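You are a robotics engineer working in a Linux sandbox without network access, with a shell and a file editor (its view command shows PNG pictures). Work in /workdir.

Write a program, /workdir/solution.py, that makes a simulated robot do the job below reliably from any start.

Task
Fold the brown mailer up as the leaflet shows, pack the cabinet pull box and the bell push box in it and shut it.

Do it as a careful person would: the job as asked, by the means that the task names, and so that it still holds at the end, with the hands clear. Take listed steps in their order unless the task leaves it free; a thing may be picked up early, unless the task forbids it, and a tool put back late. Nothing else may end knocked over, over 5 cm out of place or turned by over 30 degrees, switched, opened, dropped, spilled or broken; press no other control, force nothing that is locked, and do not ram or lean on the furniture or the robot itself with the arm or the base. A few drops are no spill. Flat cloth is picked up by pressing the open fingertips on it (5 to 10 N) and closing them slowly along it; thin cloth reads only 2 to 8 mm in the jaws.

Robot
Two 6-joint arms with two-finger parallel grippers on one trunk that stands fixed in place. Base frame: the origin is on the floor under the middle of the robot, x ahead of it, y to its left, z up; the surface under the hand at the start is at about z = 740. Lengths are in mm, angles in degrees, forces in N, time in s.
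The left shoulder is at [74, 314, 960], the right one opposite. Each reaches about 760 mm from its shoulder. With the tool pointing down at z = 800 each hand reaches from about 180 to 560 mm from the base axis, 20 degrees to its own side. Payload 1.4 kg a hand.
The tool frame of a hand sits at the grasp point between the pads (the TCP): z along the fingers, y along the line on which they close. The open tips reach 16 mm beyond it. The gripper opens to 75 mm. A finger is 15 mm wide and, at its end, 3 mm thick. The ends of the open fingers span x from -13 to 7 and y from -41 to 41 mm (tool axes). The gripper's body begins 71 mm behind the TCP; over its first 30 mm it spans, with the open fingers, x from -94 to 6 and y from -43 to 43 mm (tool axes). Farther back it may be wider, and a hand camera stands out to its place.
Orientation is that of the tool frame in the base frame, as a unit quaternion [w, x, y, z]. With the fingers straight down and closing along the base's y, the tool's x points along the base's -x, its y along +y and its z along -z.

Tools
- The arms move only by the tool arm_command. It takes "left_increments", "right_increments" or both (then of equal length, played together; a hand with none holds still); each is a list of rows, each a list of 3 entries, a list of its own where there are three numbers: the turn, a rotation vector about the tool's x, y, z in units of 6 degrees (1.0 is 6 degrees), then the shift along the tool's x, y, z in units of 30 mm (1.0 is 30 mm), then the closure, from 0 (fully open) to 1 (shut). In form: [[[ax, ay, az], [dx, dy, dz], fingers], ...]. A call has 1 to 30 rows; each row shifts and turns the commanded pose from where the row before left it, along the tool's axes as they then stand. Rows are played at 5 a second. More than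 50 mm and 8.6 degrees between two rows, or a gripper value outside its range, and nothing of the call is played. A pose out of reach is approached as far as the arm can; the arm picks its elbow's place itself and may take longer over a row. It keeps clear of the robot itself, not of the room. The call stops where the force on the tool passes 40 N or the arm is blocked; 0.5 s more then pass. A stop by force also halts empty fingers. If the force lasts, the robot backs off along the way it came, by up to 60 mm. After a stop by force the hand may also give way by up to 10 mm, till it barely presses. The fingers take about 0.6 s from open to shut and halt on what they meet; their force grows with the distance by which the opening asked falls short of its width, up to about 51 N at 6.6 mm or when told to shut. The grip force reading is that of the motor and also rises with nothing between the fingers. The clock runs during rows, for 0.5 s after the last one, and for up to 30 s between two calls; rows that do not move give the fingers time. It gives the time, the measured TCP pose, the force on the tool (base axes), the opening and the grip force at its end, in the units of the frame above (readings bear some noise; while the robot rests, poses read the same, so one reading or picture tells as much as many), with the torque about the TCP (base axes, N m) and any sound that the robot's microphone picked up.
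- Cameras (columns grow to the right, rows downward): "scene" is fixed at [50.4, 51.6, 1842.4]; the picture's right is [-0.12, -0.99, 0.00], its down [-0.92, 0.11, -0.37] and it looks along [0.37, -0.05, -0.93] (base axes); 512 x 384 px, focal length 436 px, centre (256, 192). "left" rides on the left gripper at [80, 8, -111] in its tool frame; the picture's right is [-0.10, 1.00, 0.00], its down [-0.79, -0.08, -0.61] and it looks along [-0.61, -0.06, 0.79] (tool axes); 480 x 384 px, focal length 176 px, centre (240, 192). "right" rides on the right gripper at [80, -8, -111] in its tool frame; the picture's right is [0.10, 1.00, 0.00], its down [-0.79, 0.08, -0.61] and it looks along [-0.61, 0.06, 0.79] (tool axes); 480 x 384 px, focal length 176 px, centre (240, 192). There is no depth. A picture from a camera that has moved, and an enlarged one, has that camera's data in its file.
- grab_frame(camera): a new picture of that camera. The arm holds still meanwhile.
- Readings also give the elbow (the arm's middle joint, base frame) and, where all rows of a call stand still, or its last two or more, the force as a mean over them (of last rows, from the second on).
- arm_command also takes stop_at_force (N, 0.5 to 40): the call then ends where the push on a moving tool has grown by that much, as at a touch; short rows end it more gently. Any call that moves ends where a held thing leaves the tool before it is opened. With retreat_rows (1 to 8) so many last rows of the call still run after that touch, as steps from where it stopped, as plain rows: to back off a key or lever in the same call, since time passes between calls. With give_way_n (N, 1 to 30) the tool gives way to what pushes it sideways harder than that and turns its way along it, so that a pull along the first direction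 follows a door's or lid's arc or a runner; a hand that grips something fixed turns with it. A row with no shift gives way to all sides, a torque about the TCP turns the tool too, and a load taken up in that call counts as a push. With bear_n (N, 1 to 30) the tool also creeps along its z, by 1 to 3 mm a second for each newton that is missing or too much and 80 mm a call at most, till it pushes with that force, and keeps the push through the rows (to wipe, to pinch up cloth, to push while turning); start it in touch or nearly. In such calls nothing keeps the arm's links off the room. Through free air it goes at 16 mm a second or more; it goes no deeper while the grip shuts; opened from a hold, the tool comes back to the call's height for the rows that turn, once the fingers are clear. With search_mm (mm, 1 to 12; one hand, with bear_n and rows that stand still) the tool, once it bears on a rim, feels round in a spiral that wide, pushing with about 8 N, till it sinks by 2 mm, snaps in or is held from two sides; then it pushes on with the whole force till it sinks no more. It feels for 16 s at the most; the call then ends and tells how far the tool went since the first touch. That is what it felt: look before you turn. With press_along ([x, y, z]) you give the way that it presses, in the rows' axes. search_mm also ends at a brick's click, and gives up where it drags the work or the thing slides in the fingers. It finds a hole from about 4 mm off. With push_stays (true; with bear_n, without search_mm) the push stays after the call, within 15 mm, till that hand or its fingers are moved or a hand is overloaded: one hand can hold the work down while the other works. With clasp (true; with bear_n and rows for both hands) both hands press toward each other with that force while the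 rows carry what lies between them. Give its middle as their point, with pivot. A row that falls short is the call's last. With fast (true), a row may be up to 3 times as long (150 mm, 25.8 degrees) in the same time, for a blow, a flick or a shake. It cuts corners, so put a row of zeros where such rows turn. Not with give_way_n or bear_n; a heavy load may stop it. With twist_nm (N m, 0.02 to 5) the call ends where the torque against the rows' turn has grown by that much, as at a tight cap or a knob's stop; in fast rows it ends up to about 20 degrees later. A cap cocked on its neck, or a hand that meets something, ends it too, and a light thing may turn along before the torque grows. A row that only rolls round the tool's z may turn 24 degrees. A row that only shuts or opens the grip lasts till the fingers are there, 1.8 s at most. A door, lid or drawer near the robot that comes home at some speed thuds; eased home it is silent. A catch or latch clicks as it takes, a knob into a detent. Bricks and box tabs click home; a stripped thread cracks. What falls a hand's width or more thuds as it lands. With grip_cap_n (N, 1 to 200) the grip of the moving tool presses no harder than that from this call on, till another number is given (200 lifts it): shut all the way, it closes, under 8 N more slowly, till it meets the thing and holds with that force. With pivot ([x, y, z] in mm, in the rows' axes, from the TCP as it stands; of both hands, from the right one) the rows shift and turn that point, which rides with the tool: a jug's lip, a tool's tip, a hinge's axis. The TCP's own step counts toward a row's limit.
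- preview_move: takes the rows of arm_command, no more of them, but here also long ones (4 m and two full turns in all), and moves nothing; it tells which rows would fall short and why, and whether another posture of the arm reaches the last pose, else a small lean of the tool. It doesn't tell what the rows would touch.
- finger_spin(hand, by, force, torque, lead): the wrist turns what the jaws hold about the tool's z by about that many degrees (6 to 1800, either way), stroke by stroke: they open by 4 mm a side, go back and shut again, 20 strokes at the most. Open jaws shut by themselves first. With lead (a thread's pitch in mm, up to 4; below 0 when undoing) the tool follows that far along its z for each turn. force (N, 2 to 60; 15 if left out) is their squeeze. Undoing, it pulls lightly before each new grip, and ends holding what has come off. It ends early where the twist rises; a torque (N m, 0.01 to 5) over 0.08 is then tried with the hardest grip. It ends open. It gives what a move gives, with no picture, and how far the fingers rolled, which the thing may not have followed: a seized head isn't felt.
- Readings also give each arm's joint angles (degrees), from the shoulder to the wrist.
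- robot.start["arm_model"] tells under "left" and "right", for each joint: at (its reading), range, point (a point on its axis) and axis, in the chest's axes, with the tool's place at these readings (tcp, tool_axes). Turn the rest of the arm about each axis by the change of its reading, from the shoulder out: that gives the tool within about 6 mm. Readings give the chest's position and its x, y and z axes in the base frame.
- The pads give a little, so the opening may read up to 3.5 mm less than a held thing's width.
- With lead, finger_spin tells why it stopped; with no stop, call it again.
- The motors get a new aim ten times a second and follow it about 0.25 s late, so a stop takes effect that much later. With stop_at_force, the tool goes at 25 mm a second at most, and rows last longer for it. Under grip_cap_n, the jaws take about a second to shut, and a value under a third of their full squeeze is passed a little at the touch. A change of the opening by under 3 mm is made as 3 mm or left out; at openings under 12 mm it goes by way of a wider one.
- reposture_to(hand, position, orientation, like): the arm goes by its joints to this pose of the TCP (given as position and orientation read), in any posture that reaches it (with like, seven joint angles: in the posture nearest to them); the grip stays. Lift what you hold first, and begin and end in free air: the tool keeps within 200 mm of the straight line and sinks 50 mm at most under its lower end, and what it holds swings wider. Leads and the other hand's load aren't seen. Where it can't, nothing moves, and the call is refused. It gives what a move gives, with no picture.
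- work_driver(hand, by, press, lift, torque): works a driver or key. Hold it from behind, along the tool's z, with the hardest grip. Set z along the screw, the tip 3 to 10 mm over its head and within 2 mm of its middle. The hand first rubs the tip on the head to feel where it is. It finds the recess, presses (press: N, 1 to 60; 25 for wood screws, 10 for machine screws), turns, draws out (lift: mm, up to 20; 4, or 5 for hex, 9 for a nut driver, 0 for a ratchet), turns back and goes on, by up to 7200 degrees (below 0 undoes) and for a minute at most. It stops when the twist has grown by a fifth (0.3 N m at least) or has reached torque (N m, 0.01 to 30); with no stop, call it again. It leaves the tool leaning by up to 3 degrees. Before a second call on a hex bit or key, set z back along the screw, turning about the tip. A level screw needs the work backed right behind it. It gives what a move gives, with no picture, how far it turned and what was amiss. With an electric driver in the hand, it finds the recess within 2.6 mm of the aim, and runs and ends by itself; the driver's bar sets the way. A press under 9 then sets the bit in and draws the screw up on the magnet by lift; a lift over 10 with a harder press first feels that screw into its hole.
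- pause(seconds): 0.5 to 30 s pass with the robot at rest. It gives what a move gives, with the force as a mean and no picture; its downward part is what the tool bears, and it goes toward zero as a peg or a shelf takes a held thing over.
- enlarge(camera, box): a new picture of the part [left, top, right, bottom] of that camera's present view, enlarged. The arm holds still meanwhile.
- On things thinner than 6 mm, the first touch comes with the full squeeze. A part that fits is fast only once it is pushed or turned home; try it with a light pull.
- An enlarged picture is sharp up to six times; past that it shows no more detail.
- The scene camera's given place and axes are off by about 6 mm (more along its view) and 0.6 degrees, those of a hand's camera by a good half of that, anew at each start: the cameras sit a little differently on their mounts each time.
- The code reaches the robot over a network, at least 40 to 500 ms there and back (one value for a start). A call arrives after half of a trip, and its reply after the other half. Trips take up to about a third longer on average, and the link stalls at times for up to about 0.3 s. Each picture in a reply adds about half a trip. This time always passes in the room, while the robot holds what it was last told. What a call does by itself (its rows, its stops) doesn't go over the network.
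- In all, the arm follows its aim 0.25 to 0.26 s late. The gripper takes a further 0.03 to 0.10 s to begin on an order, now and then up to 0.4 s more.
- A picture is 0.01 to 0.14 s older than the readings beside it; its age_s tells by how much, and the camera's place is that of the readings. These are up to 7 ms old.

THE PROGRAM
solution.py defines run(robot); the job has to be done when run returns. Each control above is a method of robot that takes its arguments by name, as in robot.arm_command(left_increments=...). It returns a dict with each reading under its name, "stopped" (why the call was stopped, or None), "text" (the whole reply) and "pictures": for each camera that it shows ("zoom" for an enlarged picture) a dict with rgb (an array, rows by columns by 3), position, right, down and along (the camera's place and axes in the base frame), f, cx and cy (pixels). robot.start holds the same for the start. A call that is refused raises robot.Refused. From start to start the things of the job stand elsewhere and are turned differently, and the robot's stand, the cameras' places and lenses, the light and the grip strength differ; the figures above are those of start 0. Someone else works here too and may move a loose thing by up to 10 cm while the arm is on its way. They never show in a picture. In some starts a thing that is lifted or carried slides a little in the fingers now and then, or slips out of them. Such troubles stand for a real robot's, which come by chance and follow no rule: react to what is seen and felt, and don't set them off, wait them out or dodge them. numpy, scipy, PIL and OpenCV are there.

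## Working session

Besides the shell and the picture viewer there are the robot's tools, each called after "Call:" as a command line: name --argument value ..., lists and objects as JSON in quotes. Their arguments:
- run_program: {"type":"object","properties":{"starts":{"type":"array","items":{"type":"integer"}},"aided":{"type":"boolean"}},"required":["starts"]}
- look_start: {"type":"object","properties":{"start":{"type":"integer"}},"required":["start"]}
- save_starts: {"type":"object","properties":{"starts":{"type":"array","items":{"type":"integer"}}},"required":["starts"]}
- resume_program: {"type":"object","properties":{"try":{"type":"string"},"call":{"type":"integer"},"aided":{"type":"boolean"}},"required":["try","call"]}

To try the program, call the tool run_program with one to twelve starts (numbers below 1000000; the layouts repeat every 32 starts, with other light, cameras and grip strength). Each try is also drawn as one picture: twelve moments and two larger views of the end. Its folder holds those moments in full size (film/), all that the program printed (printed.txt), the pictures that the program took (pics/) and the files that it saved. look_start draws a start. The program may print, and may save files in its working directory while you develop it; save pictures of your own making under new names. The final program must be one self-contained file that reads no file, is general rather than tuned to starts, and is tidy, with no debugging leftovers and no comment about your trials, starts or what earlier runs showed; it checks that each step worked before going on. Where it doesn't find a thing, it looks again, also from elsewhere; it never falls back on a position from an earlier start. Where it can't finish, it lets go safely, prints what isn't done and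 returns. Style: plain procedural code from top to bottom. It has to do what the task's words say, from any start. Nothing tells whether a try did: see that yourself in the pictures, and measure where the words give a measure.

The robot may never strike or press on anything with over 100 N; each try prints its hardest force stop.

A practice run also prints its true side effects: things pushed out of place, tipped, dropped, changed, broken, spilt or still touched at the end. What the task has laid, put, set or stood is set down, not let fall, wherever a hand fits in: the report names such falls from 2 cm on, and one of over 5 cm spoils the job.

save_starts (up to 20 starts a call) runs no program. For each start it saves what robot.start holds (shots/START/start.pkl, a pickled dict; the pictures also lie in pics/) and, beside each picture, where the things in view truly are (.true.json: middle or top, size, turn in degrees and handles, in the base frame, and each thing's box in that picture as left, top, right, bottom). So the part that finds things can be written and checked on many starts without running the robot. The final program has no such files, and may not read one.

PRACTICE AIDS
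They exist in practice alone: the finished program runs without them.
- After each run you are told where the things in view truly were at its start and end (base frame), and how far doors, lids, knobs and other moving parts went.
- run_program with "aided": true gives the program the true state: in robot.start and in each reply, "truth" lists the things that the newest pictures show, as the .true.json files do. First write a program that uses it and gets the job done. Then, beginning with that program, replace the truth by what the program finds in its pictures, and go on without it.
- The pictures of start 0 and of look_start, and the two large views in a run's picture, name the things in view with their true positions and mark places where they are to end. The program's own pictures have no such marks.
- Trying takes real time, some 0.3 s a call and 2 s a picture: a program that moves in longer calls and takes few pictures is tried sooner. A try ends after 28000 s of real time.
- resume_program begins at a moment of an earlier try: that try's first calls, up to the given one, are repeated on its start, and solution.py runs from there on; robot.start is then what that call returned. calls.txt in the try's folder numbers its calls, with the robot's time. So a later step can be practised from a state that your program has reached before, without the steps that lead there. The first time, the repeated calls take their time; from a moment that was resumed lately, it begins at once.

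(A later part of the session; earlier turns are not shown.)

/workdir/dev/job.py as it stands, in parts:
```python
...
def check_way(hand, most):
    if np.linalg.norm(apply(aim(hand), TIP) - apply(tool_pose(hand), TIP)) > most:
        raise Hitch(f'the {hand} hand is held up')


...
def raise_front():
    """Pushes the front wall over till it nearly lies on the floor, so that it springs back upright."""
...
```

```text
truly, at the end (base frame, mm): brown mailer middle [450.0, -16.0, 741.0], turned -86.0 degrees; cabinet pull box middle [487.0, -17.0, 753.0], turned 94.0 degrees; brown mailer inside top [454.0, -16.0, 743.0], turned -86.0 degrees; bell push box middle [437.0, -22.0, 753.0], turned 93.0 degrees; brown mailer left wall top middle [443.0, 79.0, 809.0], turned to 88.1 degrees (shut 90.0, open 0.0); brown mailer right wall top middle [456.0, -111.0, 809.0], turned to 80.7 degrees (shut 90.0, open 0.0); brown mailer left front ear middle [409.0, 76.0, 774.0], turned to 89.5 degrees (shut 90.0, open 0.0); brown mailer left lid wing middle [445.0, 65.0, 782.0], turned to 103.2 degrees (shut 90.0, open 0.0); brown mailer left outer wall middle [443.0, 82.0, 775.0], turned to 89.6 degrees (shut 90.0, open 0.0); brown mailer left inner wall middle [443.0, 75.0, 776.0], turned to 91.2 degrees (shut 90.0, open 0.0); brown mailer right front ear middle [422.0, -113.0, 774.0], turned to 89.6 degrees (shut 90.0, open 0.0); brown mailer right lid wing middle [456.0, -97.0, 782.0], turned to 102.4 degrees (shut 90.0, open 0.0); brown mailer lid middle [450.0, -16.0, 806.0], turned to 91.2 degrees (shut 90.0, open 0.0); brown mailer right inner wall middle [456.0, -107.0, 777.0], turned to 98.7 degrees (shut 90.0, open 0.0); brown mailer right outer wall middle [457.0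, -114.0, 775.0], turned to 89.7 degrees (shut 90.0, open 0.0); brown mailer front wall middle [388.0, -20.0, 775.0], turned to 89.4 degrees (shut 90.0, open 0.0)
truly, parts that move: brown mailer front wall turns from 90 (shut) to 0 (open) degrees: 0 at the start, -0.3 to 160.8 on the way, 89.4 at the end; brown mailer left front ear turns from 90 (shut) to 0 (open) degrees: -0 at the start, -77.1 to 172 on the way, 89.5 at the end; brown mailer left outer wall turns from 90 (shut) to 0 (open) degrees: -0 at the start, -0 to 90.4 on the way, 89.6 at the end; brown mailer right front ear turns from 90 (shut) to 0 (open) degrees: -0 at the start, -75.9 to 172 on the way, 89.6 at the end; brown mailer right outer wall turns from 90 (shut) to 0 (open) degrees: 0 at the start, 0 to 90.7 on the way, 89.7 at the end; brown mailer back wall turns from 90 (shut) to 0 (open) degrees: -0 at the start, -0 to 141.1 on the way, 91 at the end; brown mailer left back ear turns from 90 (shut) to 0 (open) degrees: 0 at the start, -10.3 to 172 on the way, 89.6 at the end; brown mailer right wall top turns from 90 (shut) to 0 (open) degrees: 0 at the start, -0.2 to 98.1 on the way, 80.7 at the end
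set the bell push box aside: the bell push box is not in the fingers
The left hand keeps its command: it found no way there; nothing moved
raise the front wall: the edge of the front was missed
raise the front wall: the edge of the front was missed
raise the front wall: the edge of the front was missed
roll the right side in: the right side won't close
roll the right side in: the right side won't close
roll the right side in: the right side won't close
DONE

start 127: the program ran to its end; ended at 699 s after 307 calls; force stops 0; side effects: none; picture: runs/059_start127/film.png
truly, at the start (base frame, mm): brown mailer middle [382.0, 57.0, 741.0], turned -92.0 degrees; cabinet pull box middle [458.0, 506.0, 750.0], turned -18.0 degrees; brown mailer inside top [386.0, 57.0, 743.0], turned -92.0 degrees; bell push box middle [420.0, -311.0, 750.0], turned 102.0 degrees; brown mailer right front ear middle [284.0, -63.0, 741.0], turned to -0.0 degrees (shut 90.0, open 0.0); brown mailer left outer wall middle [386.0, 189.0, 741.0], turned to 0.0 degrees (shut 90.0, open 0.0); brown mailer left front ear middle [292.0, 182.0, 741.0], turned to -0.0 degrees (shut 90.0, open 0.0); brown mailer right outer wall middle [378.0, -75.0, 741.0], turned to 0.0 degrees (shut 90.0, open 0.0); brown mailer left wall top middle [387.0, 226.0, 741.0], turned to 0.0 degrees (shut 90.0, open 0.0); brown mailer right wall top middle [377.0, -112.0, 741.0], turned to 0.0 degrees (shut 90.0, open 0.0); brown mailer left inner wall middle [388.0, 262.0, 741.0], turned to 0.0 degrees (shut 90.0, open 0.0); brown mailer right inner wall middle [375.0, -148.0, 741.0], turned to 0.0 degrees (shut 90.0, open 0.0); brown mailer left back ear middle [479.0, 176.0, 741.0],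 turned to 0.0 degrees (shut 90.0, open 0.0); brown mailer front wall middle [287.0, 60.0, 741.0], turned to 0.0 degrees (shut 90.0, open 0.0); brown mailer right back ear middle [472.0, -68.0, 741.0], turned to 0.0 degrees (shut 90.0, open 0.0); brown mailer back wall middle [477.0, 54.0, 741.0], turned to -0.0 degrees (shut 90.0, open 0.0)
truly, at the end (base frame, mm): brown mailer middle [525.0, 195.0, 742.0], turned -30.0 degrees; cabinet pull box middle [375.0, 520.0, 750.0], turned 1.0 degrees; brown mailer inside top [527.0, 199.0, 743.0], turned -30.0 degrees; brown mailer front wall middle [487.0, 130.0, 772.0], turned to 65.9 degrees (shut 90.0, open 0.0); brown mailer left front ear middle [381.0, 192.0, 771.0], turned to 0.0 degrees (shut 90.0, open 0.0); brown mailer left back ear middle [466.0, 338.0, 742.0], turned to 0.1 degrees (shut 90.0, open 0.0); brown mailer left wall top middle [379.0, 280.0, 742.0], turned to -0.0 degrees (shut 90.0, open 0.0); brown mailer left outer wall middle [411.0, 262.0, 742.0], turned to 0.0 degrees (shut 90.0, open 0.0); brown mailer left inner wall middle [347.0, 298.0, 742.0], turned to -0.0 degrees (shut 90.0, open 0.0); brown mailer right front ear middle [594.0, 70.0, 771.0], turned to 1.3 degrees (shut 90.0, open 0.0); brown mailer left lid wing middle [524.0, 415.0, 749.0], turned to 18.2 degrees (shut 90.0, open 0.0); brown mailer back wall middle [573.0, 278.0, 742.0], turned to -0.0 degrees (shut 90.0, open 0.0); brown mailer lid middle [619.0, 358.0, 741.0], turned to -0.0 degrees (shut 90.0, open 0.0); brown mailer right outer wall middle [639.0, 129.0, 742.0], turned to 0.0 degrees (shut 90.0, open 0.0); brown mailer right wall top middle [671.0, 111.0, 742.0], turned to -0.0 degrees (shut 90.0, open 0.0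); brown mailer tuck flap middle [665.0, 436.0, 742.0], turned to 0.1 degrees (shut 90.0, open 0.0)
truly, parts that move: brown mailer right front ear turns from 90 (shut) to 0 (open) degrees: -0 at the start, -0 to 2.4 on the way, 1.3 at the end; brown mailer left outer wall turns from 90 (shut) to 0 (open) degrees: 0 at the start, 0 to 0 on the way, 0 at the end; brown mailer left front ear turns from 90 (shut) to 0 (open) degrees: -0 at the start, -0 to -0 on the way, 0 at the end; brown mailer right outer wall turns from 90 (shut) to 0 (open) degrees: 0 at the start, 0 to 0 on the way, 0 at the end; brown mailer left wall top turns from 90 (shut) to 0 (open) degrees: 0 at the start, 0 to 0 on the way, -0 at the end; brown mailer right wall top turns from 90 (shut) to 0 (open) degrees: 0 at the start, 0 to 0 on the way, -0 at the end; brown mailer left inner wall turns from 90 (shut) to 0 (open) degrees: 0 at the start, 0 to 0 on the way, -0 at the end; brown mailer right inner wall turns from 90 (shut) to 0 (open) degrees: 0 at the start, 0 to 0 on the way, 0 at the end
raise the front wall: the right hand is held up
raise the front wall: the right hand is held up
raise the front wall: the right hand is held up
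raise the front wall: the right hand is held up
raise the front wall: the right hand is held up
raise the front wall: the right hand is held up
UNFINISHED raise the front wall

start 120: the program ran to its end; ended at 653 s after 322 calls; force stops 0; side effects: none; picture: runs/059_start120/film.png
truly, at the start (base frame, mm): brown mailer middle [335.0, -30.0, 741.0], turned -83.0 degrees; cabinet pull box middle [525.0, 218.0, 750.0], turned -19.0 degrees; brown mailer inside top [339.0, -29.0, 743.0], turned -83.0 degrees; bell push box middle [513.0, -238.0, 750.0], turned 66.0 degrees; brown mailer right inner wall middle [361.0, -233.0, 741.0], turned to 0.0 degrees (shut 90.0, open 0.0); brown mailer left inner wall middle [310.0, 174.0, 741.0], turned to 0.0 degrees (shut 90.0, open 0.0); brown mailer right wall top middle [356.0, -197.0, 741.0], turned to 0.0 degrees (shut 90.0, open 0.0); brown mailer left wall top middle [315.0, 138.0, 741.0], turned to 0.0 degrees (shut 90.0, open 0.0); brown mailer right front ear middle [258.0, -163.0, 741.0], turned to -0.0 degrees (shut 90.0, open 0.0); brown mailer right outer wall middle [352.0, -161.0, 741.0], turned to 0.0 degrees (shut 90.0, open 0.0); brown mailer left outer wall middle [319.0, 101.0, 741.0], turned to 0.0 degrees (shut 90.0, open 0.0); brown mailer left front ear middle [227.0, 80.0, 741.0], turned to -0.0 degrees (shut 90.0, open 0.0); brown mailer left back ear middle [413.0, 103.0, 741.0], turned to 0.0 degrees (shut 90.0, open 0.0)
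truly, at the end (base frame, mm): brown mailer middle [537.0, 189.0, 742.0], turned -31.0 degrees; cabinet pull box middle [385.0, 522.0, 750.0], turned 1.0 degrees; brown mailer inside top [539.0, 192.0, 743.0], turned -31.0 degrees; bell push box middle [355.0, -426.0, 750.0], turned 1.0 degrees; brown mailer front wall middle [498.0, 124.0, 771.0], turned to 63.9 degrees (shut 90.0, open 0.0); brown mailer left front ear middle [393.0, 187.0, 770.0], turned to 0.0 degrees (shut 90.0, open 0.0); brown mailer left back ear middle [480.0, 332.0, 742.0], turned to 0.0 degrees (shut 90.0, open 0.0); brown mailer left wall top middle [392.0, 275.0, 742.0], turned to 0.0 degrees (shut 90.0, open 0.0); brown mailer left outer wall middle [424.0, 257.0, 742.0], turned to 0.0 degrees (shut 90.0, open 0.0); brown mailer left inner wall middle [361.0, 294.0, 742.0], turned to 0.0 degrees (shut 90.0, open 0.0); brown mailer left lid wing middle [539.0, 408.0, 749.0], turned to 18.1 degrees (shut 90.0, open 0.0); brown mailer right front ear middle [604.0, 62.0, 771.0], turned to 1.3 degrees (shut 90.0, open 0.0); brown mailer back wall middle [586.0, 271.0, 742.0], turned to -0.0 degrees (shut 90.0, open 0.0); brown mailer lid middle [634.0, 351.0, 741.0], turned to 0.0 degrees (shut 90.0, open 0.0); brown mailer right outer wall middle [650.0, 121.0, 742.0], turned to 0.0 degrees (shut 90.0, open 0.0); brown mailer right wall top middle [682.0, 102.0, 742.0], turned to 0.0 degrees (shut 90.0, open 0.0)
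truly, parts that move: brown mailer right inner wall turns from 90 (shut) to 0 (open) degrees: 0 at the start, 0 to 0 on the way, -0 at the end; brown mailer left inner wall turns from 90 (shut) to 0 (open) degrees: 0 at the start, 0 to 0 on the way, 0 at the end; brown mailer right wall top turns from 90 (shut) to 0 (open) degrees: 0 at the start, 0 to 0.1 on the way, 0 at the end; brown mailer left wall top turns from 90 (shut) to 0 (open) degrees: 0 at the start, 0 to 0 on the way, 0 at the end; brown mailer right front ear turns from 90 (shut) to 0 (open) degrees: -0 at the start, -0.2 to 2.2 on the way, 1.3 at the end; brown mailer right outer wall turns from 90 (shut) to 0 (open) degrees: 0 at the start, 0 to 0 on the way, 0 at the end; brown mailer left outer wall turns from 90 (shut) to 0 (open) degrees: 0 at the start, 0 to 0 on the way, 0 at the end; brown mailer left front ear turns from 90 (shut) to 0 (open) degrees: -0 at the start, -0 to -0 on the way, 0 at the end
set the bell push box aside: the bell push box is not in the fingers
raise the front wall: the right hand is held up
raise the front wall: the right hand is held up
raise the front wall: the right hand is held up
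raise the front wall: the right hand is held up
raise the front wall: the right hand is held up
raise the front wall: the right hand is held up
raise the front wall: the right hand is held up
UNFINISHED raise the front wall

start 98: the program ran to its end; ended at 1563 s after 873 calls; force stops 0; side effects: none; picture: runs/059_start98/film.png
truly, at the start (base frame, mm): brown mailer middle [279.0, 56.0, 741.0], turned -102.0 degrees; cabinet pull box middle [412.0, 451.0, 750.0], turned -149.0 degrees; brown mailer inside top [282.0, 55.0, 743.0], turned -102.0 degrees; bell push box middle [397.0, -181.0, 750.0], turned -169.0 degrees; brown mailer right inner wall middle [235.0, -145.0, 741.0], turned to 0.0 degrees (shut 90.0, open 0.0); brown mailer right wall top middle [243.0, -109.0, 741.0], turned to 0.0 degrees (shut 90.0, open 0.0); brown mailer left inner wall middle [322.0, 256.0, 741.0], turned to 0.0 degrees (shut 90.0, open 0.0); brown mailer right back ear middle [344.0, -84.0, 741.0], turned to 0.0 degrees (shut 90.0, open 0.0); brown mailer right outer wall middle [251.0, -73.0, 741.0], turned to 0.0 degrees (shut 90.0, open 0.0); brown mailer right lid wing middle [440.0, -94.0, 741.0], turned to 0.0 degrees (shut 90.0, open 0.0); brown mailer left wall top middle [314.0, 221.0, 741.0], turned to 0.0 degrees (shut 90.0, open 0.0); brown mailer left front ear middle [213.0, 195.0, 741.0], turned to -0.0 degrees (shut 90.0, open 0.0)
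truly, at the end (base frame, mm): brown mailer middle [441.0, -18.0, 741.0], turned -85.0 degrees; cabinet pull box middle [477.0, -19.0, 753.0], turned 94.0 degrees; brown mailer inside top [445.0, -18.0, 743.0], turned -85.0 degrees; bell push box middle [430.0, -24.0, 753.0], turned -86.0 degrees; brown mailer left wall top middle [433.0, 77.0, 809.0], turned to 85.5 degrees (shut 90.0, open 0.0); brown mailer right wall top middle [449.0, -113.0, 809.0], turned to 85.8 degrees (shut 90.0, open 0.0); brown mailer left front ear middle [399.0, 74.0, 774.0], turned to 89.5 degrees (shut 90.0, open 0.0); brown mailer right front ear middle [415.0, -116.0, 774.0], turned to 89.5 degrees (shut 90.0, open 0.0); brown mailer left lid wing middle [435.0, 63.0, 782.0], turned to 103.2 degrees (shut 90.0, open 0.0); brown mailer left outer wall middle [433.0, 80.0, 775.0], turned to 89.6 degrees (shut 90.0, open 0.0); brown mailer left inner wall middle [433.0, 73.0, 776.0], turned to 93.9 degrees (shut 90.0, open 0.0); brown mailer right lid wing middle [449.0, -99.0, 782.0], turned to 102.3 degrees (shut 90.0, open 0.0); brown mailer right outer wall middle [449.0, -116.0, 775.0], turned to 89.6 degrees (shut 90.0, open 0.0); brown mailer right inner wall middle [449.0, -109.0, 776.0], turned to 93.5 degrees (shut 90.0, open 0.0); brown mailer lid middle [442.0, -18.0, 806.0], turned to 91.4 degrees (shut 90.0, open 0.0); brown mailer front wall middle [379.0, -23.0, 775.0], turned to 89.4 degrees (shut 90.0, open 0.0)
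truly, parts that move: brown mailer right inner wall turns from 90 (shut) to 0 (open) degrees: 0 at the start, 0 to 112 on the way, 93.5 at the end; brown mailer right wall top turns from 90 (shut) to 0 (open) degrees: 0 at the start, 0 to 98.9 on the way, 85.8 at the end; brown mailer left inner wall turns from 90 (shut) to 0 (open) degrees: 0 at the start, 0 to 107.8 on the way, 93.9 at the end; brown mailer right back ear turns from 90 (shut) to 0 (open) degrees: 0 at the start, -1.2 to 171.1 on the way, 89.6 at the end; brown mailer right outer wall turns from 90 (shut) to 0 (open) degrees: 0 at the start, 0 to 90.6 on the way, 89.6 at the end; brown mailer right lid wing turns from 90 (shut) to 0 (open) degrees: 0 at the start, -8.7 to 172 on the way, 102.3 at the end; brown mailer left wall top turns from 90 (shut) to 0 (open) degrees: 0 at the start, 0 to 99.4 on the way, 85.5 at the end; brown mailer left front ear turns from 90 (shut) to 0 (open) degrees: -0 at the start, -76 to 172 on the way, 89.5 at the end
shut the lid: the wing was missed
DONE

start 103: the program ran to its end; ended at 601 s after 303 calls; force stops 0; side effects: none; picture: runs/059_start103/film.png
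truly, at the start (base frame, mm): brown mailer middle [287.0, 52.0, 741.0], turned -92.0 degrees; cabinet pull box middle [403.0, 385.0, 750.0], turned -64.0 degrees; brown mailer inside top [291.0, 51.0, 743.0], turned -92.0 degrees; bell push box middle [436.0, -218.0, 750.0], turned 31.0 degrees; brown mailer left back ear middle [385.0, 170.0, 741.0], turned to 0.0 degrees (shut 90.0, open 0.0); brown mailer left wall top middle [294.0, 220.0, 741.0], turned to 0.0 degrees (shut 90.0, open 0.0); brown mailer left outer wall middle [292.0, 183.0, 741.0], turned to 0.0 degrees (shut 90.0, open 0.0); brown mailer left inner wall middle [295.0, 257.0, 741.0], turned to 0.0 degrees (shut 90.0, open 0.0); brown mailer left lid wing middle [480.0, 156.0, 741.0], turned to 0.0 degrees (shut 90.0, open 0.0); brown mailer left front ear middle [198.0, 178.0, 741.0], turned to -0.0 degrees (shut 90.0, open 0.0); brown mailer back wall middle [382.0, 48.0, 741.0], turned to -0.0 degrees (shut 90.0, open 0.0); brown mailer lid middle [475.0, 44.0, 741.0], turned to -0.0 degrees (shut 90.0, open 0.0); brown mailer front wall middle [192.0, 55.0, 741.0], turned to 0.0 degrees (shut 90.0, open 0.0); brown mailer right inner wall middle [279.0, -153.0, 741.0], turned to 0.0 degrees (shut 90.0, open 0.0); brown mailer tuck flap middle [565.0, 40.0, 741.0], turned to -0.0 degrees (shut 90.0, open 0.0); brown mailer right back ear middle [375.0, -75.0, 741.0], turned to 0.0 degrees (shut 90.0, open 0.0)
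truly, at the end (base frame, mm): brown mailer middle [501.0, 163.0, 742.0], turned -42.0 degrees; cabinet pull box middle [387.0, 511.0, 750.0], turned 179.0 degrees; brown mailer inside top [504.0, 166.0, 743.0], turned -42.0 degrees; bell push box middle [330.0, -430.0, 750.0], turned -1.0 degrees; brown mailer front wall middle [450.0, 106.0, 771.0], turned to 62.3 degrees (shut 90.0, open 0.0); brown mailer left back ear middle [472.0, 315.0, 742.0], turned to 0.1 degrees (shut 90.0, open 0.0); brown mailer right front ear middle [542.0, 25.0, 770.0], turned to 1.4 degrees (shut 90.0, open 0.0); brown mailer left wall top middle [375.0, 275.0, 742.0], turned to 0.0 degrees (shut 90.0, open 0.0); brown mailer left outer wall middle [402.0, 251.0, 742.0], turned to 0.0 degrees (shut 90.0, open 0.0); brown mailer left inner wall middle [348.0, 299.0, 742.0], turned to 0.0 degrees (shut 90.0, open 0.0); brown mailer left front ear middle [359.0, 187.0, 770.0], turned to 0.0 degrees (shut 90.0, open 0.0); brown mailer left lid wing middle [544.0, 378.0, 749.0], turned to 17.1 degrees (shut 90.0, open 0.0); brown mailer back wall middle [564.0, 235.0, 742.0], turned to -0.0 degrees (shut 90.0, open 0.0); brown mailer right outer wall middle [600.0, 76.0, 742.0], turned to 0.0 degrees (shut 90.0, open 0.0); brown mailer lid middle [626.0, 304.0, 742.0], turned to 0.0 degrees (shut 90.0, open 0.0); brown mailer right wall top middle [627.0, 51.0, 742.0], turned to 0.1 degrees (shut 90.0, open 0.0)
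truly, parts that move: brown mailer left back ear turns from 90 (shut) to 0 (open) degrees: 0 at the start, 0 to 0.1 on the way, 0.1 at the end; brown mailer left wall top turns from 90 (shut) to 0 (open) degrees: 0 at the start, 0 to 0 on the way, 0 at the end; brown mailer left outer wall turns from 90 (shut) to 0 (open) degrees: 0 at the start, 0 to 0.1 on the way, 0 at the end; brown mailer left inner wall turns from 90 (shut) to 0 (open) degrees: 0 at the start, 0 to 0 on the way, 0 at the end; brown mailer left lid wing turns from 90 (shut) to 0 (open) degrees: 0 at the start, 0 to 48.2 on the way, 17.1 at the end; brown mailer left front ear turns from 90 (shut) to 0 (open) degrees: -0 at the start, -0 to -0 on the way, 0 at the end; brown mailer back wall turns from 90 (shut) to 0 (open) degrees: -0 at the start, -0.1 to -0 on the way, -0 at the end; brown mailer lid turns from 90 (shut) to 0 (open) degrees: -0 at the start, -0 to 0.1 on the way, 0 at the end
raise the front wall: the right hand is held up
raise the front wall: the right hand is held up
raise the front wall: the right hand is held up
raise the front wall: the right hand is held up
UNFINISHED raise the front wall

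start 112: the program ran to its end; ended at 1524 s after 796 calls; force stops 0; side effects: none; picture: runs/059_start112/film.png
truly, at the start (base frame, mm): brown mailer middle [273.0, 1.0, 741.0], turned -114.0 degrees; cabinet pull box middle [494.0, 274.0, 750.0], turned 155.0 degrees; brown mailer inside top [277.0, -1.0, 743.0], turned -114.0 degrees; bell push box middle [292.0, -315.0, 750.0], turned 58.0 degrees; brown mailer right back ear middle [308.0, -150.0, 741.0], turned to 0.0 degrees (shut 90.0, open 0.0); brown mailer right outer wall middle [219.0, -120.0, 741.0], turned to 0.0 degrees (shut 90.0, open 0.0); brown mailer right lid wing middle [399.0, -179.0, 741.0], turned to 0.0 degrees (shut 90.0, open 0.0); brown mailer back wall middle [360.0, -39.0, 741.0], turned to -0.0 degrees (shut 90.0, open 0.0); brown mailer right wall top middle [203.0, -153.0, 741.0], turned to 0.0 degrees (shut 90.0, open 0.0); brown mailer left outer wall middle [327.0, 121.0, 741.0], turned to 0.0 degrees (shut 90.0, open 0.0); brown mailer left wall top middle [343.0, 154.0, 741.0], turned to 0.0 degrees (shut 90.0, open 0.0); brown mailer right inner wall middle [188.0, -186.0, 741.0], turned to 0.0 degrees (shut 90.0, open 0.0); brown mailer left back ear middle [409.0, 74.0, 741.0], turned to 0.0 degrees (shut 90.0, open 0.0); brown mailer left front ear middle [238.0, 151.0, 741.0], turned to -0.0 degrees (shut 90.0, open 0.0); brown mailer lid middle [445.0, -77.0, 741.0], turned to -0.0 degrees (shut 90.0, open 0.0); brown mailer left inner wall middle [358.0, 188.0, 741.0], turned to 0.0 degrees (shut 90.0, open 0.0)
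truly, at the end (base frame, mm): brown mailer middle [455.0, -1.0, 741.0], turned -83.0 degrees; cabinet pull box middle [493.0, -3.0, 753.0], turned 97.0 degrees; brown mailer inside top [459.0, 0.0, 743.0], turned -83.0 degrees; bell push box middle [443.0, -9.0, 753.0], turned 97.0 degrees; brown mailer left wall top middle [444.0, 94.0, 809.0], turned to 88.5 degrees (shut 90.0, open 0.0); brown mailer right wall top middle [467.0, -95.0, 809.0], turned to 87.9 degrees (shut 90.0, open 0.0); brown mailer left lid wing middle [443.0, 80.0, 791.0], turned to 103.2 degrees (shut 90.0, open 0.0); brown mailer left front ear middle [410.0, 89.0, 774.0], turned to 89.6 degrees (shut 90.0, open 0.0); brown mailer right front ear middle [433.0, -99.0, 774.0], turned to 89.5 degrees (shut 90.0, open 0.0); brown mailer right lid wing middle [463.0, -83.0, 790.0], turned to 100.3 degrees (shut 90.0, open 0.0); brown mailer left outer wall middle [444.0, 97.0, 775.0], turned to 89.6 degrees (shut 90.0, open 0.0); brown mailer lid middle [456.0, -1.0, 815.0], turned to 83.1 degrees (shut 90.0, open 0.0); brown mailer tuck flap middle [397.0, -8.0, 791.0], turned to 95.9 degrees (shut 90.0, open 0.0); brown mailer right outer wall middle [467.0, -99.0, 775.0], turned to 89.6 degrees (shut 90.0, open 0.0); brown mailer right inner wall middle [466.0, -92.0, 776.0], turned to 91.5 degrees (shut 90.0, open 0.0); brown mailer front wall middle [394.0, -8.0, 775.0], turned to 89.5 degrees (shut 90.0, open 0.0)
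truly, parts that move: brown mailer right back ear turns from 90 (shut) to 0 (open) degrees: 0 at the start, -1.2 to 171.8 on the way, 89.6 at the end; brown mailer right outer wall turns from 90 (shut) to 0 (open) degrees: 0 at the start, 0 to 90.6 on the way, 89.6 at the end; brown mailer right lid wing turns from 90 (shut) to 0 (open) degrees: 0 at the start, 0 to 172 on the way, 100.3 at the end; brown mailer back wall turns from 90 (shut) to 0 (open) degrees: -0 at the start, -0 to 139 on the way, 91 at the end; brown mailer right wall top turns from 90 (shut) to 0 (open) degrees: 0 at the start, 0 to 98.2 on the way, 87.9 at the end; brown mailer left outer wall turns from 90 (shut) to 0 (open) degrees: 0 at the start, -0.1 to 90.4 on the way, 89.6 at the end; brown mailer left wall top turns from 90 (shut) to 0 (open) degrees: 0 at the start, 0 to 99.2 on the way, 88.5 at the end; brown mailer right inner wall turns from 90 (shut) to 0 (open) degrees: 0 at the start, 0 to 109 on the way, 91.5 at the end
set the cabinet pull box aside: the cabinet pull box is not in the fingers
DONE

start 119: the program ran to its end; ended at 681 s after 330 calls; force stops 0; side effects: none; picture: runs/059_start119/film.png
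truly, at the start (base frame, mm): brown mailer middle [361.0, 188.0, 741.0], turned -101.0 degrees; cabinet pull box middle [562.0, 427.0, 750.0], turned -75.0 degrees; brown mailer inside top [365.0, 187.0, 743.0], turned -101.0 degrees; bell push box middle [397.0, -279.0, 750.0], turned -157.0 degrees; brown mailer left inner wall middle [400.0, 389.0, 741.0], turned to 0.0 degrees (shut 90.0, open 0.0); brown mailer left front ear middle [292.0, 326.0, 741.0], turned to -0.0 degrees (shut 90.0, open 0.0); brown mailer left wall top middle [393.0, 354.0, 741.0], turned to 0.0 degrees (shut 90.0, open 0.0); brown mailer left outer wall middle [386.0, 318.0, 741.0], turned to 0.0 degrees (shut 90.0, open 0.0); leaflet middle [656.0, -279.0, 873.0], turned -96.0 degrees; brown mailer right inner wall middle [322.0, -13.0, 741.0], turned to 0.0 degrees (shut 90.0, open 0.0); brown mailer left back ear middle [476.0, 290.0, 741.0], turned to 0.0 degrees (shut 90.0, open 0.0); brown mailer front wall middle [268.0, 206.0, 741.0], turned to 0.0 degrees (shut 90.0, open 0.0)
truly, at the end (base frame, mm): brown mailer middle [500.0, 215.0, 742.0], turned -39.0 degrees; cabinet pull box middle [397.0, 560.0, 750.0], turned 179.0 degrees; brown mailer inside top [502.0, 218.0, 743.0], turned -39.0 degrees; bell push box middle [328.0, -435.0, 750.0], turned 179.0 degrees; brown mailer front wall middle [444.0, 145.0, 758.0], turned to 29.9 degrees (shut 90.0, open 0.0); brown mailer left outer wall middle [397.0, 298.0, 742.0], turned to 0.1 degrees (shut 90.0, open 0.0); brown mailer left back ear middle [463.0, 365.0, 742.0], turned to 0.1 degrees (shut 90.0, open 0.0); brown mailer right front ear middle [540.0, 69.0, 757.0], turned to -1.3 degrees (shut 90.0, open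 0.0); brown mailer left wall top middle [368.0, 321.0, 742.0], turned to 0.0 degrees (shut 90.0, open 0.0); brown mailer left inner wall middle [340.0, 343.0, 742.0], turned to -0.0 degrees (shut 90.0, open 0.0); brown mailer left front ear middle [348.0, 222.0, 758.0], turned to 0.0 degrees (shut 90.0, open 0.0); brown mailer back wall middle [559.0, 290.0, 742.0], turned to -0.1 degrees (shut 90.0, open 0.0); brown mailer left lid wing middle [531.0, 432.0, 749.0], turned to 17.8 degrees (shut 90.0, open 0.0); brown mailer right outer wall middle [603.0, 133.0, 742.0], turned to 0.2 degrees (shut 90.0, open 0.0); brown mailer lid middle [617.0, 363.0, 742.0], turned to -0.0 degrees (shut 90.0, open 0.0); brown mailer right wall top middle [632.0, 110.0, 742.0], turned to -0.0 degrees (shut 90.0, open 0.0)
truly, parts that move: brown mailer left inner wall turns from 90 (shut) to 0 (open) degrees: 0 at the start, 0 to 0 on the way, -0 at the end; brown mailer left front ear turns from 90 (shut) to 0 (open) degrees: -0 at the start, -0 to -0 on the way, 0 at the end; brown mailer left wall top turns from 90 (shut) to 0 (open) degrees: 0 at the start, 0 to 0 on the way, 0 at the end; brown mailer left outer wall turns from 90 (shut) to 0 (open) degrees: 0 at the start, 0 to 0.1 on the way, 0.1 at the end; brown mailer right inner wall turns from 90 (shut) to 0 (open) degrees: 0 at the start, 0 to 0 on the way, 0 at the end; brown mailer left back ear turns from 90 (shut) to 0 (open) degrees: 0 at the start, 0 to 0.1 on the way, 0.1 at the end; brown mailer front wall turns from 90 (shut) to 0 (open) degrees: 0 at the start, 0 to 115.6 on the way, 29.9 at the end; brown mailer back wall turns from 90 (shut) to 0 (open) degrees: -0 at the start, -1.3 to -0 on the way, -0.1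 at the end
raise the front wall: the right hand is held up
raise the front wall: the right hand is held up
raise the front wall: the right hand is held up
raise the front wall: the right hand is held up
raise the front wall: the right hand is held up
raise the front wall: the right hand is held up
UNFINISHED raise the front wall

start 106: the program ran to its end; ended at 660 s after 344 calls; force stops 0; side effects: none; picture: runs/059_start106/film.png
truly, at the start (base frame, mm): brown mailer middle [368.0, -38.0, 741.0], turned 137.0 degrees; cabinet pull box middle [583.0, 377.0, 750.0], turned -25.0 degrees; brown mailer inside top [365.0, -41.0, 743.0], turned 137.0 degrees; bell push box middle [424.0, -368.0, 750.0], turned -161.0 degrees; brown mailer right front ear middle [343.0, 114.0, 741.0], turned to -0.0 degrees (shut 90.0, open 0.0); brown mailer right outer wall middle [272.0, 53.0, 741.0], turned to 0.0 degrees (shut 90.0, open 0.0); brown mailer right wall top middle [245.0, 78.0, 741.0], turned to 0.0 degrees (shut 90.0, open 0.0); brown mailer lid middle [239.0, -175.0, 741.0], turned to -0.0 degrees (shut 90.0, open 0.0); brown mailer front wall middle [433.0, 31.0, 741.0], turned to 0.0 degrees (shut 90.0, open 0.0); brown mailer right inner wall middle [218.0, 103.0, 741.0], turned to 0.0 degrees (shut 90.0, open 0.0); brown mailer back wall middle [302.0, -107.0, 741.0], turned to -0.0 degrees (shut 90.0, open 0.0); brown mailer left lid wing middle [320.0, -252.0, 741.0], turned to 0.0 degrees (shut 90.0, open 0.0); brown mailer left back ear middle [393.0, -190.0, 741.0], turned to 0.0 degrees (shut 90.0, open 0.0); brown mailer tuck flap middle [177.0, -240.0, 741.0], turned to -0.0 degrees (shut 90.0, open 0.0); brown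 mailer right lid wing middle [157.0, -99.0, 741.0], turned to 0.0 degrees (shut 90.0, open 0.0); brown mailer right back ear middle [214.0, -22.0, 741.0], turned to 0.0 degrees (shut 90.0, open 0.0)
truly, at the end (base frame, mm): brown mailer middle [513.0, 166.0, 742.0], turned -25.0 degrees; cabinet pull box middle [372.0, 516.0, 750.0], turned 1.0 degrees; brown mailer inside top [515.0, 169.0, 743.0], turned -25.0 degrees; bell push box middle [341.0, -421.0, 750.0], turned 180.0 degrees; brown mailer front wall middle [478.0, 89.0, 766.0], turned to 46.9 degrees (shut 90.0, open 0.0); brown mailer left front ear middle [367.0, 141.0, 765.0], turned to 0.1 degrees (shut 90.0, open 0.0); brown mailer left back ear middle [441.0, 302.0, 742.0], turned to 0.1 degrees (shut 90.0, open 0.0); brown mailer left lid wing middle [492.0, 384.0, 750.0], turned to 19.2 degrees (shut 90.0, open 0.0); brown mailer right front ear middle [590.0, 39.0, 765.0], turned to 1.0 degrees (shut 90.0, open 0.0); brown mailer left wall top middle [360.0, 236.0, 742.0], turned to 0.1 degrees (shut 90.0, open 0.0); brown mailer left outer wall middle [393.0, 221.0, 742.0], turned to 0.0 degrees (shut 90.0, open 0.0); brown mailer left inner wall middle [327.0, 252.0, 742.0], turned to 0.0 degrees (shut 90.0, open 0.0); brown mailer back wall middle [553.0, 252.0, 742.0], turned to -0.3 degrees (shut 90.0, open 0.0); brown mailer lid middle [592.0, 337.0, 742.0], turned to 0.1 degrees (shut 90.0, open 0.0); brown mailer right outer wall middle [633.0, 111.0, 742.0], turned to 0.0 degrees (shut 90.0, open 0.0); brown mailer tuck flap middle [630.0, 418.0, 741.0], turned to 0.1 degrees (shut 90.0, open 0.0)
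truly, parts that move: brown mailer right front ear turns from 90 (shut) to 0 (open) degrees: -0 at the start, -0 to 1.2 on the way, 1 at the end; brown mailer right outer wall turns from 90 (shut) to 0 (open) degrees: 0 at the start, 0 to 0 on the way, 0 at the end; brown mailer right wall top turns from 90 (shut) to 0 (open) degrees: 0 at the start, 0 to 0.1 on the way, 0 at the end; brown mailer lid turns from 90 (shut) to 0 (open) degrees: -0 at the start, -0 to 0.1 on the way, 0.1 at the end; brown mailer front wall turns from 90 (shut) to 0 (open) degrees: 0 at the start, -0.1 to 116.9 on the way, 46.9 at the end; brown mailer right inner wall turns from 90 (shut) to 0 (open) degrees: 0 at the start, 0 to 0 on the way, -0 at the end; brown mailer back wall turns from 90 (shut) to 0 (open) degrees: -0 at the start, -0.5 to -0 on the way, -0.3 at the end; brown mailer left lid wing turns from 90 (shut) to 0 (open) degrees: 0 at the start, 0 to 48.6 on the way, 19.2 at the end
raise the front wall: the right hand is held up
raise the front wall: the right hand is held up
raise the front wall: the right hand is held up
raise the front wall: the right hand is held up
raise the front wall: the right hand is held up
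raise the front wall: the right hand is held up
raise the front wall: the right hand is held up
UNFINISHED raise the front wall

start 125: the program ran to its end; ended at 1509 s after 802 calls; force stops 0; side effects: none; picture: runs/059_start125/film.png
truly, at the start (base frame, mm): brown mailer middle [492.0, 73.0, 741.0], turned 94.0 degrees; cabinet pull box middle [418.0, 351.0, 750.0], turned 30.0 degrees; brown mailer inside top [488.0, 72.0, 743.0], turned 94.0 degrees; bell push box middle [342.0, -195.0, 750.0], turned -144.0 degrees; brown mailer left lid wing middle [311.0, -53.0, 741.0], turned to 0.0 degrees (shut 90.0, open 0.0); brown mailer tuck flap middle [214.0, 52.0, 741.0], turned to -0.0 degrees (shut 90.0, open 0.0); brown mailer lid middle [304.0, 59.0, 741.0], turned to -0.0 degrees (shut 90.0, open 0.0); brown mailer right lid wing middle [295.0, 171.0, 741.0], turned to 0.0 degrees (shut 90.0, open 0.0); brown mailer right back ear middle [389.0, 188.0, 741.0], turned to 0.0 degrees (shut 90.0, open 0.0); brown mailer left back ear middle [407.0, -56.0, 741.0], turned to 0.0 degrees (shut 90.0, open 0.0); brown mailer back wall middle [397.0, 66.0, 741.0], turned to -0.0 degrees (shut 90.0, open 0.0); brown mailer right wall top middle [479.0, 241.0, 741.0], turned to 0.0 degrees (shut 90.0, open 0.0); brown mailer right inner wall middle [477.0, 277.0, 741.0], turned to 0.0 degrees (shut 90.0, open 0.0); brown mailer right outer wall middle [482.0, 204.0, 741.0], turned to 0.0 degrees (shut 90.0, open 0.0); brown mailer left outer wall middle [501.0, -59.0, 741.0], turned to 0.0 degrees (shut 90.0, open 0.0); brown mailer left wall top middle [504.0, -96.0, 741.0], turned to 0.0 degrees (shut 90.0, open 0.0)
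truly, at the end (base frame, mm): brown mailer middle [451.0, -26.0, 741.0], turned -87.0 degrees; cabinet pull box middle [487.0, -28.0, 753.0], turned -87.0 degrees; brown mailer inside top [455.0, -26.0, 743.0], turned -87.0 degrees; bell push box middle [438.0, -29.0, 753.0], turned -87.0 degrees; brown mailer left wall top middle [445.0, 69.0, 809.0], turned to 88.9 degrees (shut 90.0, open 0.0); brown mailer right wall top middle [456.0, -121.0, 809.0], turned to 87.7 degrees (shut 90.0, open 0.0); brown mailer left front ear middle [411.0, 67.0, 774.0], turned to 89.5 degrees (shut 90.0, open 0.0); brown mailer left lid wing middle [447.0, 55.0, 782.0], turned to 103.2 degrees (shut 90.0, open 0.0); brown mailer left outer wall middle [445.0, 72.0, 775.0], turned to 89.6 degrees (shut 90.0, open 0.0); brown mailer left inner wall middle [446.0, 65.0, 776.0], turned to 90.4 degrees (shut 90.0, open 0.0); brown mailer right front ear middle [422.0, -123.0, 774.0], turned to 89.5 degrees (shut 90.0, open 0.0); brown mailer right lid wing middle [456.0, -109.0, 781.0], turned to 99.6 degrees (shut 90.0, open 0.0); brown mailer lid middle [451.0, -26.0, 806.0], turned to 91.1 degrees (shut 90.0, open 0.0); brown mailer right outer wall middle [456.0, -125.0, 775.0], turned to 89.6 degrees (shut 90.0, open 0.0); brown mailer right inner wall middle [456.0, -118.0, 776.0], turned to 91.7 degrees (shut 90.0, open 0.0); brown mailer front wall middle [389.0, -30.0, 775.0], turned to 89.2 degrees (shut 90.0, open 0.0)
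truly, parts that move: brown mailer left lid wing turns from 90 (shut) to 0 (open) degrees: 0 at the start, -33.4 to 172 on the way, 103.2 at the end; brown mailer tuck flap turns from 90 (shut) to 0 (open) degrees: -0 at the start, -0 to 114.8 on the way, 88.6 at the end; brown mailer lid turns from 90 (shut) to 0 (open) degrees: -0 at the start, -1.7 to 91.1 on the way, 91.1 at the end; brown mailer right lid wing turns from 90 (shut) to 0 (open) degrees: 0 at the start, 0 to 172 on the way, 99.6 at the end; brown mailer right back ear turns from 90 (shut) to 0 (open) degrees: 0 at the start, -1.2 to 164.2 on the way, 89.6 at the end; brown mailer left back ear turns from 90 (shut) to 0 (open) degrees: 0 at the start, -7.4 to 172 on the way, 89.6 at the end; brown mailer back wall turns from 90 (shut) to 0 (open) degrees: -0 at the start, -0 to 139.7 on the way, 91.1 at the end; brown mailer right wall top turns from 90 (shut) to 0 (open) degrees: 0 at the start, 0 to 97.8 on the way, 87.7 at the end
DONE

start 99: the program ran to its end; ended at 1395 s after 768 calls; force stops 0; side effects: none; picture: runs/059_start99/film.png
truly, at the start (base frame, mm): brown mailer middle [417.0, 80.0, 741.0], turned -58.0 degrees; cabinet pull box middle [350.0, 449.0, 750.0], turned -138.0 degrees; brown mailer inside top [421.0, 82.0, 743.0], turned -58.0 degrees; bell push box middle [419.0, -242.0, 750.0], turned -81.0 degrees; brown mailer front wall middle [337.0, 30.0, 741.0], turned to 0.0 degrees (shut 90.0, open 0.0); brown mailer right front ear middle [402.0, -73.0, 741.0], turned to -0.0 degrees (shut 90.0, open 0.0); brown mailer left front ear middle [273.0, 135.0, 741.0], turned to -0.0 degrees (shut 90.0, open 0.0); brown mailer right outer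 wall middle [487.0, -32.0, 741.0], turned to 0.0 degrees (shut 90.0, open 0.0); brown mailer right wall top middle [506.0, -63.0, 741.0], turned to 0.0 degrees (shut 90.0, open 0.0); brown mailer left outer wall middle [347.0, 192.0, 741.0], turned to 0.0 degrees (shut 90.0, open 0.0); brown mailer right inner wall middle [526.0, -94.0, 741.0], turned to 0.0 degrees (shut 90.0, open 0.0); brown mailer left wall top middle [328.0, 224.0, 741.0], turned to 0.0 degrees (shut 90.0, open 0.0); brown mailer left inner wall middle [309.0, 255.0, 741.0], turned to 0.0 degrees (shut 90.0, open 0.0); brown mailer back wall middle [498.0, 131.0, 741.0], turned to -0.0 degrees (shut 90.0, open 0.0); brown mailer right back ear middle [561.0, 26.0, 741.0], turned to 0.0 degrees (shut 90.0, open 0.0); brown mailer left back ear middle [432.0, 234.0, 741.0], turned to 0.0 degrees (shut 90.0, open 0.0)
truly, at the end (base frame, mm): brown mailer middle [455.0, -29.0, 741.0], turned -84.0 degrees; brown mailer left wall top middle [444.0, 65.0, 809.0], turned to 87.1 degrees (shut 90.0, open 0.0); brown mailer right wall top middle [465.0, -124.0, 809.0], turned to 86.3 degrees (shut 90.0, open 0.0); brown mailer left lid wing middle [446.0, 52.0, 782.0], turned to 103.2 degrees (shut 90.0, open 0.0); brown mailer left outer wall middle [444.0, 69.0, 775.0], turned to 89.6 degrees (shut 90.0, open 0.0); brown mailer left inner wall middle [444.0, 62.0, 776.0], turned to 92.3 degrees (shut 90.0, open 0.0); brown mailer right front ear middle [431.0, -128.0, 774.0], turned to 89.5 degrees (shut 90.0, open 0.0); brown mailer right lid wing middle [464.0, -110.0, 782.0], turned to 102.7 degrees (shut 90.0, open 0.0); brown mailer lid middle [455.0, -29.0, 806.0], turned to 91.1 degrees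 (shut 90.0, open 0.0); brown mailer right inner wall middle [465.0, -120.0, 776.0], turned to 93.1 degrees (shut 90.0, open 0.0); brown mailer right outer wall middle [466.0, -127.0, 775.0], turned to 89.6 degrees (shut 90.0, open 0.0); brown mailer front wall middle [393.0, -36.0, 775.0], turned to 89.3 degrees (shut 90.0, open 0.0); brown mailer tuck flap middle [396.0, -36.0, 774.0], turned to 88.5 degrees (shut 90.0, open 0.0); brown mailer back wall middle [515.0, -22.0, 775.0], turned to 91.1 degrees (shut 90.0, open 0.0); leaflet middle [703.0, -229.0, 873.0], turned -95.0 degrees
truly, parts that move: brown mailer front wall turns from 90 (shut) to 0 (open) degrees: 0 at the start, 0 to 160.5 on the way, 89.3 at the end; brown mailer right front ear turns from 90 (shut) to 0 (open) degrees: -0 at the start, -73.8 to 172 on the way, 89.5 at the end; brown mailer left front ear turns from 90 (shut) to 0 (open) degrees: -0 at the start, -76.2 to 166.5 on the way, 89.5 at the end; brown mailer right outer wall turns from 90 (shut) to 0 (open) degrees: 0 at the start, 0 to 90.6 on the way, 89.6 at the end; brown mailer right wall top turns from 90 (shut) to 0 (open) degrees: 0 at the start, 0 to 95.2 on the way, 86.3 at the end; brown mailer left outer wall turns from 90 (shut) to 0 (open) degrees: 0 at the start, 0 to 90.4 on the way, 89.6 at the end; brown mailer right inner wall turns from 90 (shut) to 0 (open) degrees: 0 at the start, 0 to 109.3 on the way, 93.1 at the end; brown mailer left wall top turns from 90 (shut) to 0 (open) degrees: 0 at the start, 0 to 99.1 on the way, 87.1 at the end
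shut the lid: stopped in row 3 (right hand): the held thing left the tool; the commanded pose is now the measured one
DONE
```

```bash
cd /workdir
for s in 104 127 119 125 99; do echo "== $s"; awk '/raise the front wall/,/raise the back wall|UNFIN/' runs/059_start$s/trace.txt | sed 's/LW=[-0-9]*//' | cut -c1-130 | head -17; done
```

```text
== 104
[raise the front wall @140 t=323 cpu=20]
    . touch l tip=-28,-97,2 err=-3,-2,3 F=-2,2,16 g=75 405,172,742,-55,0 
    . edge l tip=-32,-104,-2 err=-7,-9,0 F=0,2,26 g=66 404,171,742,-55,0 
    . prised l tip=-30,-80,24 err=-5,-1,-6 F=-5,-3,18 g=63 404,171,741,-55,0 front=54
look #53 0.95 399,184,-53 front=22 
[raise the front wall @159 t=367 cpu=20]
   !! route right -4 106 19
    . under r tip=64,-117,3 err=-1,-1,0 F=-3,-2,3 g=0 407,172,741,-54,0 front=24 
    . 25 r tip=62,-110,22 err=-0,4,3 F=0,-1,-6 g=0 407,172,741,-54,0 front=38
    . 45 r tip=62,-104,29 err=4,-1,-5 F=-1,-3,-6 g=0 407,172,741,-54,0 front=46
    . 65 r tip=62,-78,44 err=8,8,4 F=-3,-4,-2 g=0 407,172,741,-54,0 front=79
    . 90 r tip=51,-41,63 err=1,25,22 F=-6,-5,2 g=0 407,172,741,-54,0 front=115.1
   HITCH the right hand is held up
look #56 0.72 432,203,-46 front=46 
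[raise the front wall @185 t=420 cpu=25]
    . 65 r tip=54,-72,55 err=0,13,14 F=-5,-2,-0 g=0 441,189,741,-48,0 front=87.4
    . 90 r tip=55,-42,61 err=5,25,20 F=-8,-7,2 g=0 441,189,741,-48,0 front=116.3
== 127
[raise the front wall @154 t=322 cpu=21]
    . touch l tip=-24,-97,2 err=1,-1,3 F=2,1,14 g=75 408,115,742,-58,0 
    . edge l tip=-27,-101,-0 err=-2,-5,2 F=0,2,25 g=66 406,114,742,-58,0 
    . prised l tip=-26,-81,25 err=-1,-1,-6 F=-6,-1,17 g=63 406,114,741,-58,0 front=54
look #56 0.95 414,113,-58 front=22 
[raise the front wall @172 t=363 cpu=21]
   !! route right -10 106 18
    . under r tip=66,-116,2 err=1,-0,-1 F=-4,-4,-0 g=0 406,114,741,-58,0 front=22
    . 25 r tip=66,-107,20 err=4,7,2 F=1,-1,-5 g=0 406,114,741,-58,0 front=38
    . 45 r tip=66,-98,30 err=8,5,-4 F=-1,-4,-6 g=0 406,114,741,-58,0 front=50
    . 65 r tip=61,-74,41 err=7,12,1 F=-3,-2,-6 g=0 406,114,741,-58,0 front=79
    . 90 r tip=52,-35,59 err=2,31,18 F=-6,-5,2 g=0 406,114,741,-58,0 front=117.8
   HITCH the right hand is held up
look #59 0.80 462,139,-49 front=61 LFE=3  RFE=4
[raise the front wall @197 t=414 cpu=24]
    . 65 r tip=59,-67,56 err=5,19,16 F=-4,-3,1 g=0 454,141,741,-49,0 front=89.1
    . 90 r tip=56,-34,58 err=6,33,17 F=-7,-5,3 g=0 454,141,741,-49,0 front=119.1
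== 119
[raise the front wall @171 t=332 cpu=21]
    . touch l tip=-32,-99,3 err=-8,-3,4 F=-2,5,22 g=75 417,154,742,-54,0 
    . edge l tip=-36,-104,-2 err=-11,-9,0 F=-1,2,28 g=65 414,151,742,-53,0 
    . prised l tip=-35,-82,25 err=-10,-2,-6 F=-6,-0,20 g=63 414,151,741,-53,0 front=54
look #60 0.96 416,161,-52 front=22 
[raise the front wall @190 t=371 cpu=21]
    . under r tip=65,-120,0 err=-0,-4,-2 F=-6,-8,6 g=0 424,149,741,-52,0 front=18 
    . 25 r tip=64,-111,18 err=2,2,-0 F=-2,-6,-4 g=0 424,149,741,-52,0 front=35 
    . 45 r tip=64,-102,30 err=6,0,-4 F=-2,-3,-5 g=0 424,149,741,-52,0 front=47
    . 65 r tip=63,-77,43 err=9,9,3 F=-4,-3,-1 g=0 424,149,741,-52,0 front=79
    . 90 r tip=53,-42,61 err=3,25,20 F=-7,-6,3 g=0 424,149,741,-52,0 front=114.8
   HITCH the right hand is held up
look #63 0.76 457,191,-44 front=56   ## TRUE 465,178,742,-45,0 d=1 front:60
[raise the front wall @216 t=418 cpu=24]
    . 65 r tip=56,-71,61 err=2,15,21 F=-7,-5,2 g=0 465,178,741,-45,0 front=89.0
    . 90 r tip=54,-40,62 err=4,27,21 F=-9,-6,1 g=0 465,178,741,-45,0 front=115.6
   HITCH the right hand is held up
== 125
[raise the front wall @192 t=375 cpu=23]
    . touch l tip=-22,-96,1 err=3,-1,2 F=2,0,14 g=75 425,95,742,-55,0 
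    . edge l tip=-27,-105,-3 err=-2,-9,-1 F=-0,-0,22 g=61 424,94,742,-55,0 
    . prised l tip=-23,-80,24 err=2,-1,-6 F=-4,-3,17 g=60 424,94,741,-55,0 front=54
look #65 0.95 417,112,-53 front=22 
[raise the front wall @211 t=416 cpu=23]
    . under r tip=65,-118,0 err=-0,-2,-2 F=-2,-3,4 g=0 425,95,741,-55,0 front=21 
    . 25 r tip=64,-111,16 err=2,2,-3 F=1,-0,-6 g=0 425,95,741,-55,0 front=35 
    . 45 r tip=64,-103,26 err=6,-1,-8 F=-2,-4,-6 g=0 425,95,741,-55,0 front=45
    . 65 r tip=61,-77,40 err=7,9,-0 F=-2,-3,-3 g=0 425,95,741,-55,0 front=79
    . 90 r tip=52,-46,49 err=2,20,8 F=-7,-5,2 g=0 425,95,741,-55,0 front=115.5
    . 115 r tip=52,-34,42 err=2,15,2 F=-8,-5,2 g=0 425,95,741,-55,0 front=130.6
    . 140 r tip=52,-28,36 err=2,2,2 F=-10,-7,8 g=0 425,95,741,-55,0 front=139.4 LFE=-8 RFE=-8
    . pressed r tip=52,-20,17 err=2,-6,-0 F=-3,-4,21 g=0 425,95,741,-55,0 front=160.4 LFE=-76 RFE=-72
look #68 0.86 418,111,-53 front=94.9 LFE=-43  RFE=-38
[raise the back wall @239 t=476 cpu=24]
== 99
[raise the front wall @138 t=281 cpu=19]
    . touch l tip=-31,-100,2 err=-6,-4,4 F=0,2,18 g=75 417,93,742,-57,0 
    . edge l tip=-35,-106,-3 err=-10,-10,-0 F=-1,3,28 g=66 414,91,742,-57,0 
    . prised l tip=-34,-82,24 err=-9,-3,-6 F=-6,1,20 g=63 414,91,741,-57,0 front=54
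look #53 0.95 414,99,-55 front=22 
[raise the front wall @157 t=321 cpu=19]
   !! route right -6 106 22
    . under r tip=65,-117,2 err=0,-1,-1 F=-2,-3,4 g=0 419,90,741,-56,0 front=23
    . 25 r tip=66,-110,19 err=4,3,0 F=3,0,-8 g=0 419,90,741,-56,0 front=36
    . 45 r tip=66,-102,29 err=8,1,-5 F=-1,-3,-6 g=0 419,90,741,-56,0 front=47
    . 65 r tip=62,-77,41 err=8,9,1 F=-3,-2,-4 g=0 419,90,741,-56,0 front=78
    . 90 r tip=52,-47,51 err=2,19,10 F=-7,-4,2 g=0 419,90,741,-56,0 front=113.0
    . 115 r tip=52,-35,44 err=2,13,4 F=-8,-5,3 g=0 419,90,741,-56,0 front=127.7
    . 140 r tip=52,-27,37 err=2,2,4 F=-9,-6,7 g=0 419,90,741,-56,0 front=137.7 LFE=-5 RFE=-5
    . pressed r tip=52,-18,16 err=2,-4,-1 F=-3,-4,18 g=0 419,90,741,-56,0 front=160.5 LFE=-76 RFE=-74
look #56 0.85 415,99,-55 front=95.3 LFE=-43  RFE=-41
[raise the back wall @185 t=380 cpu=20]
```

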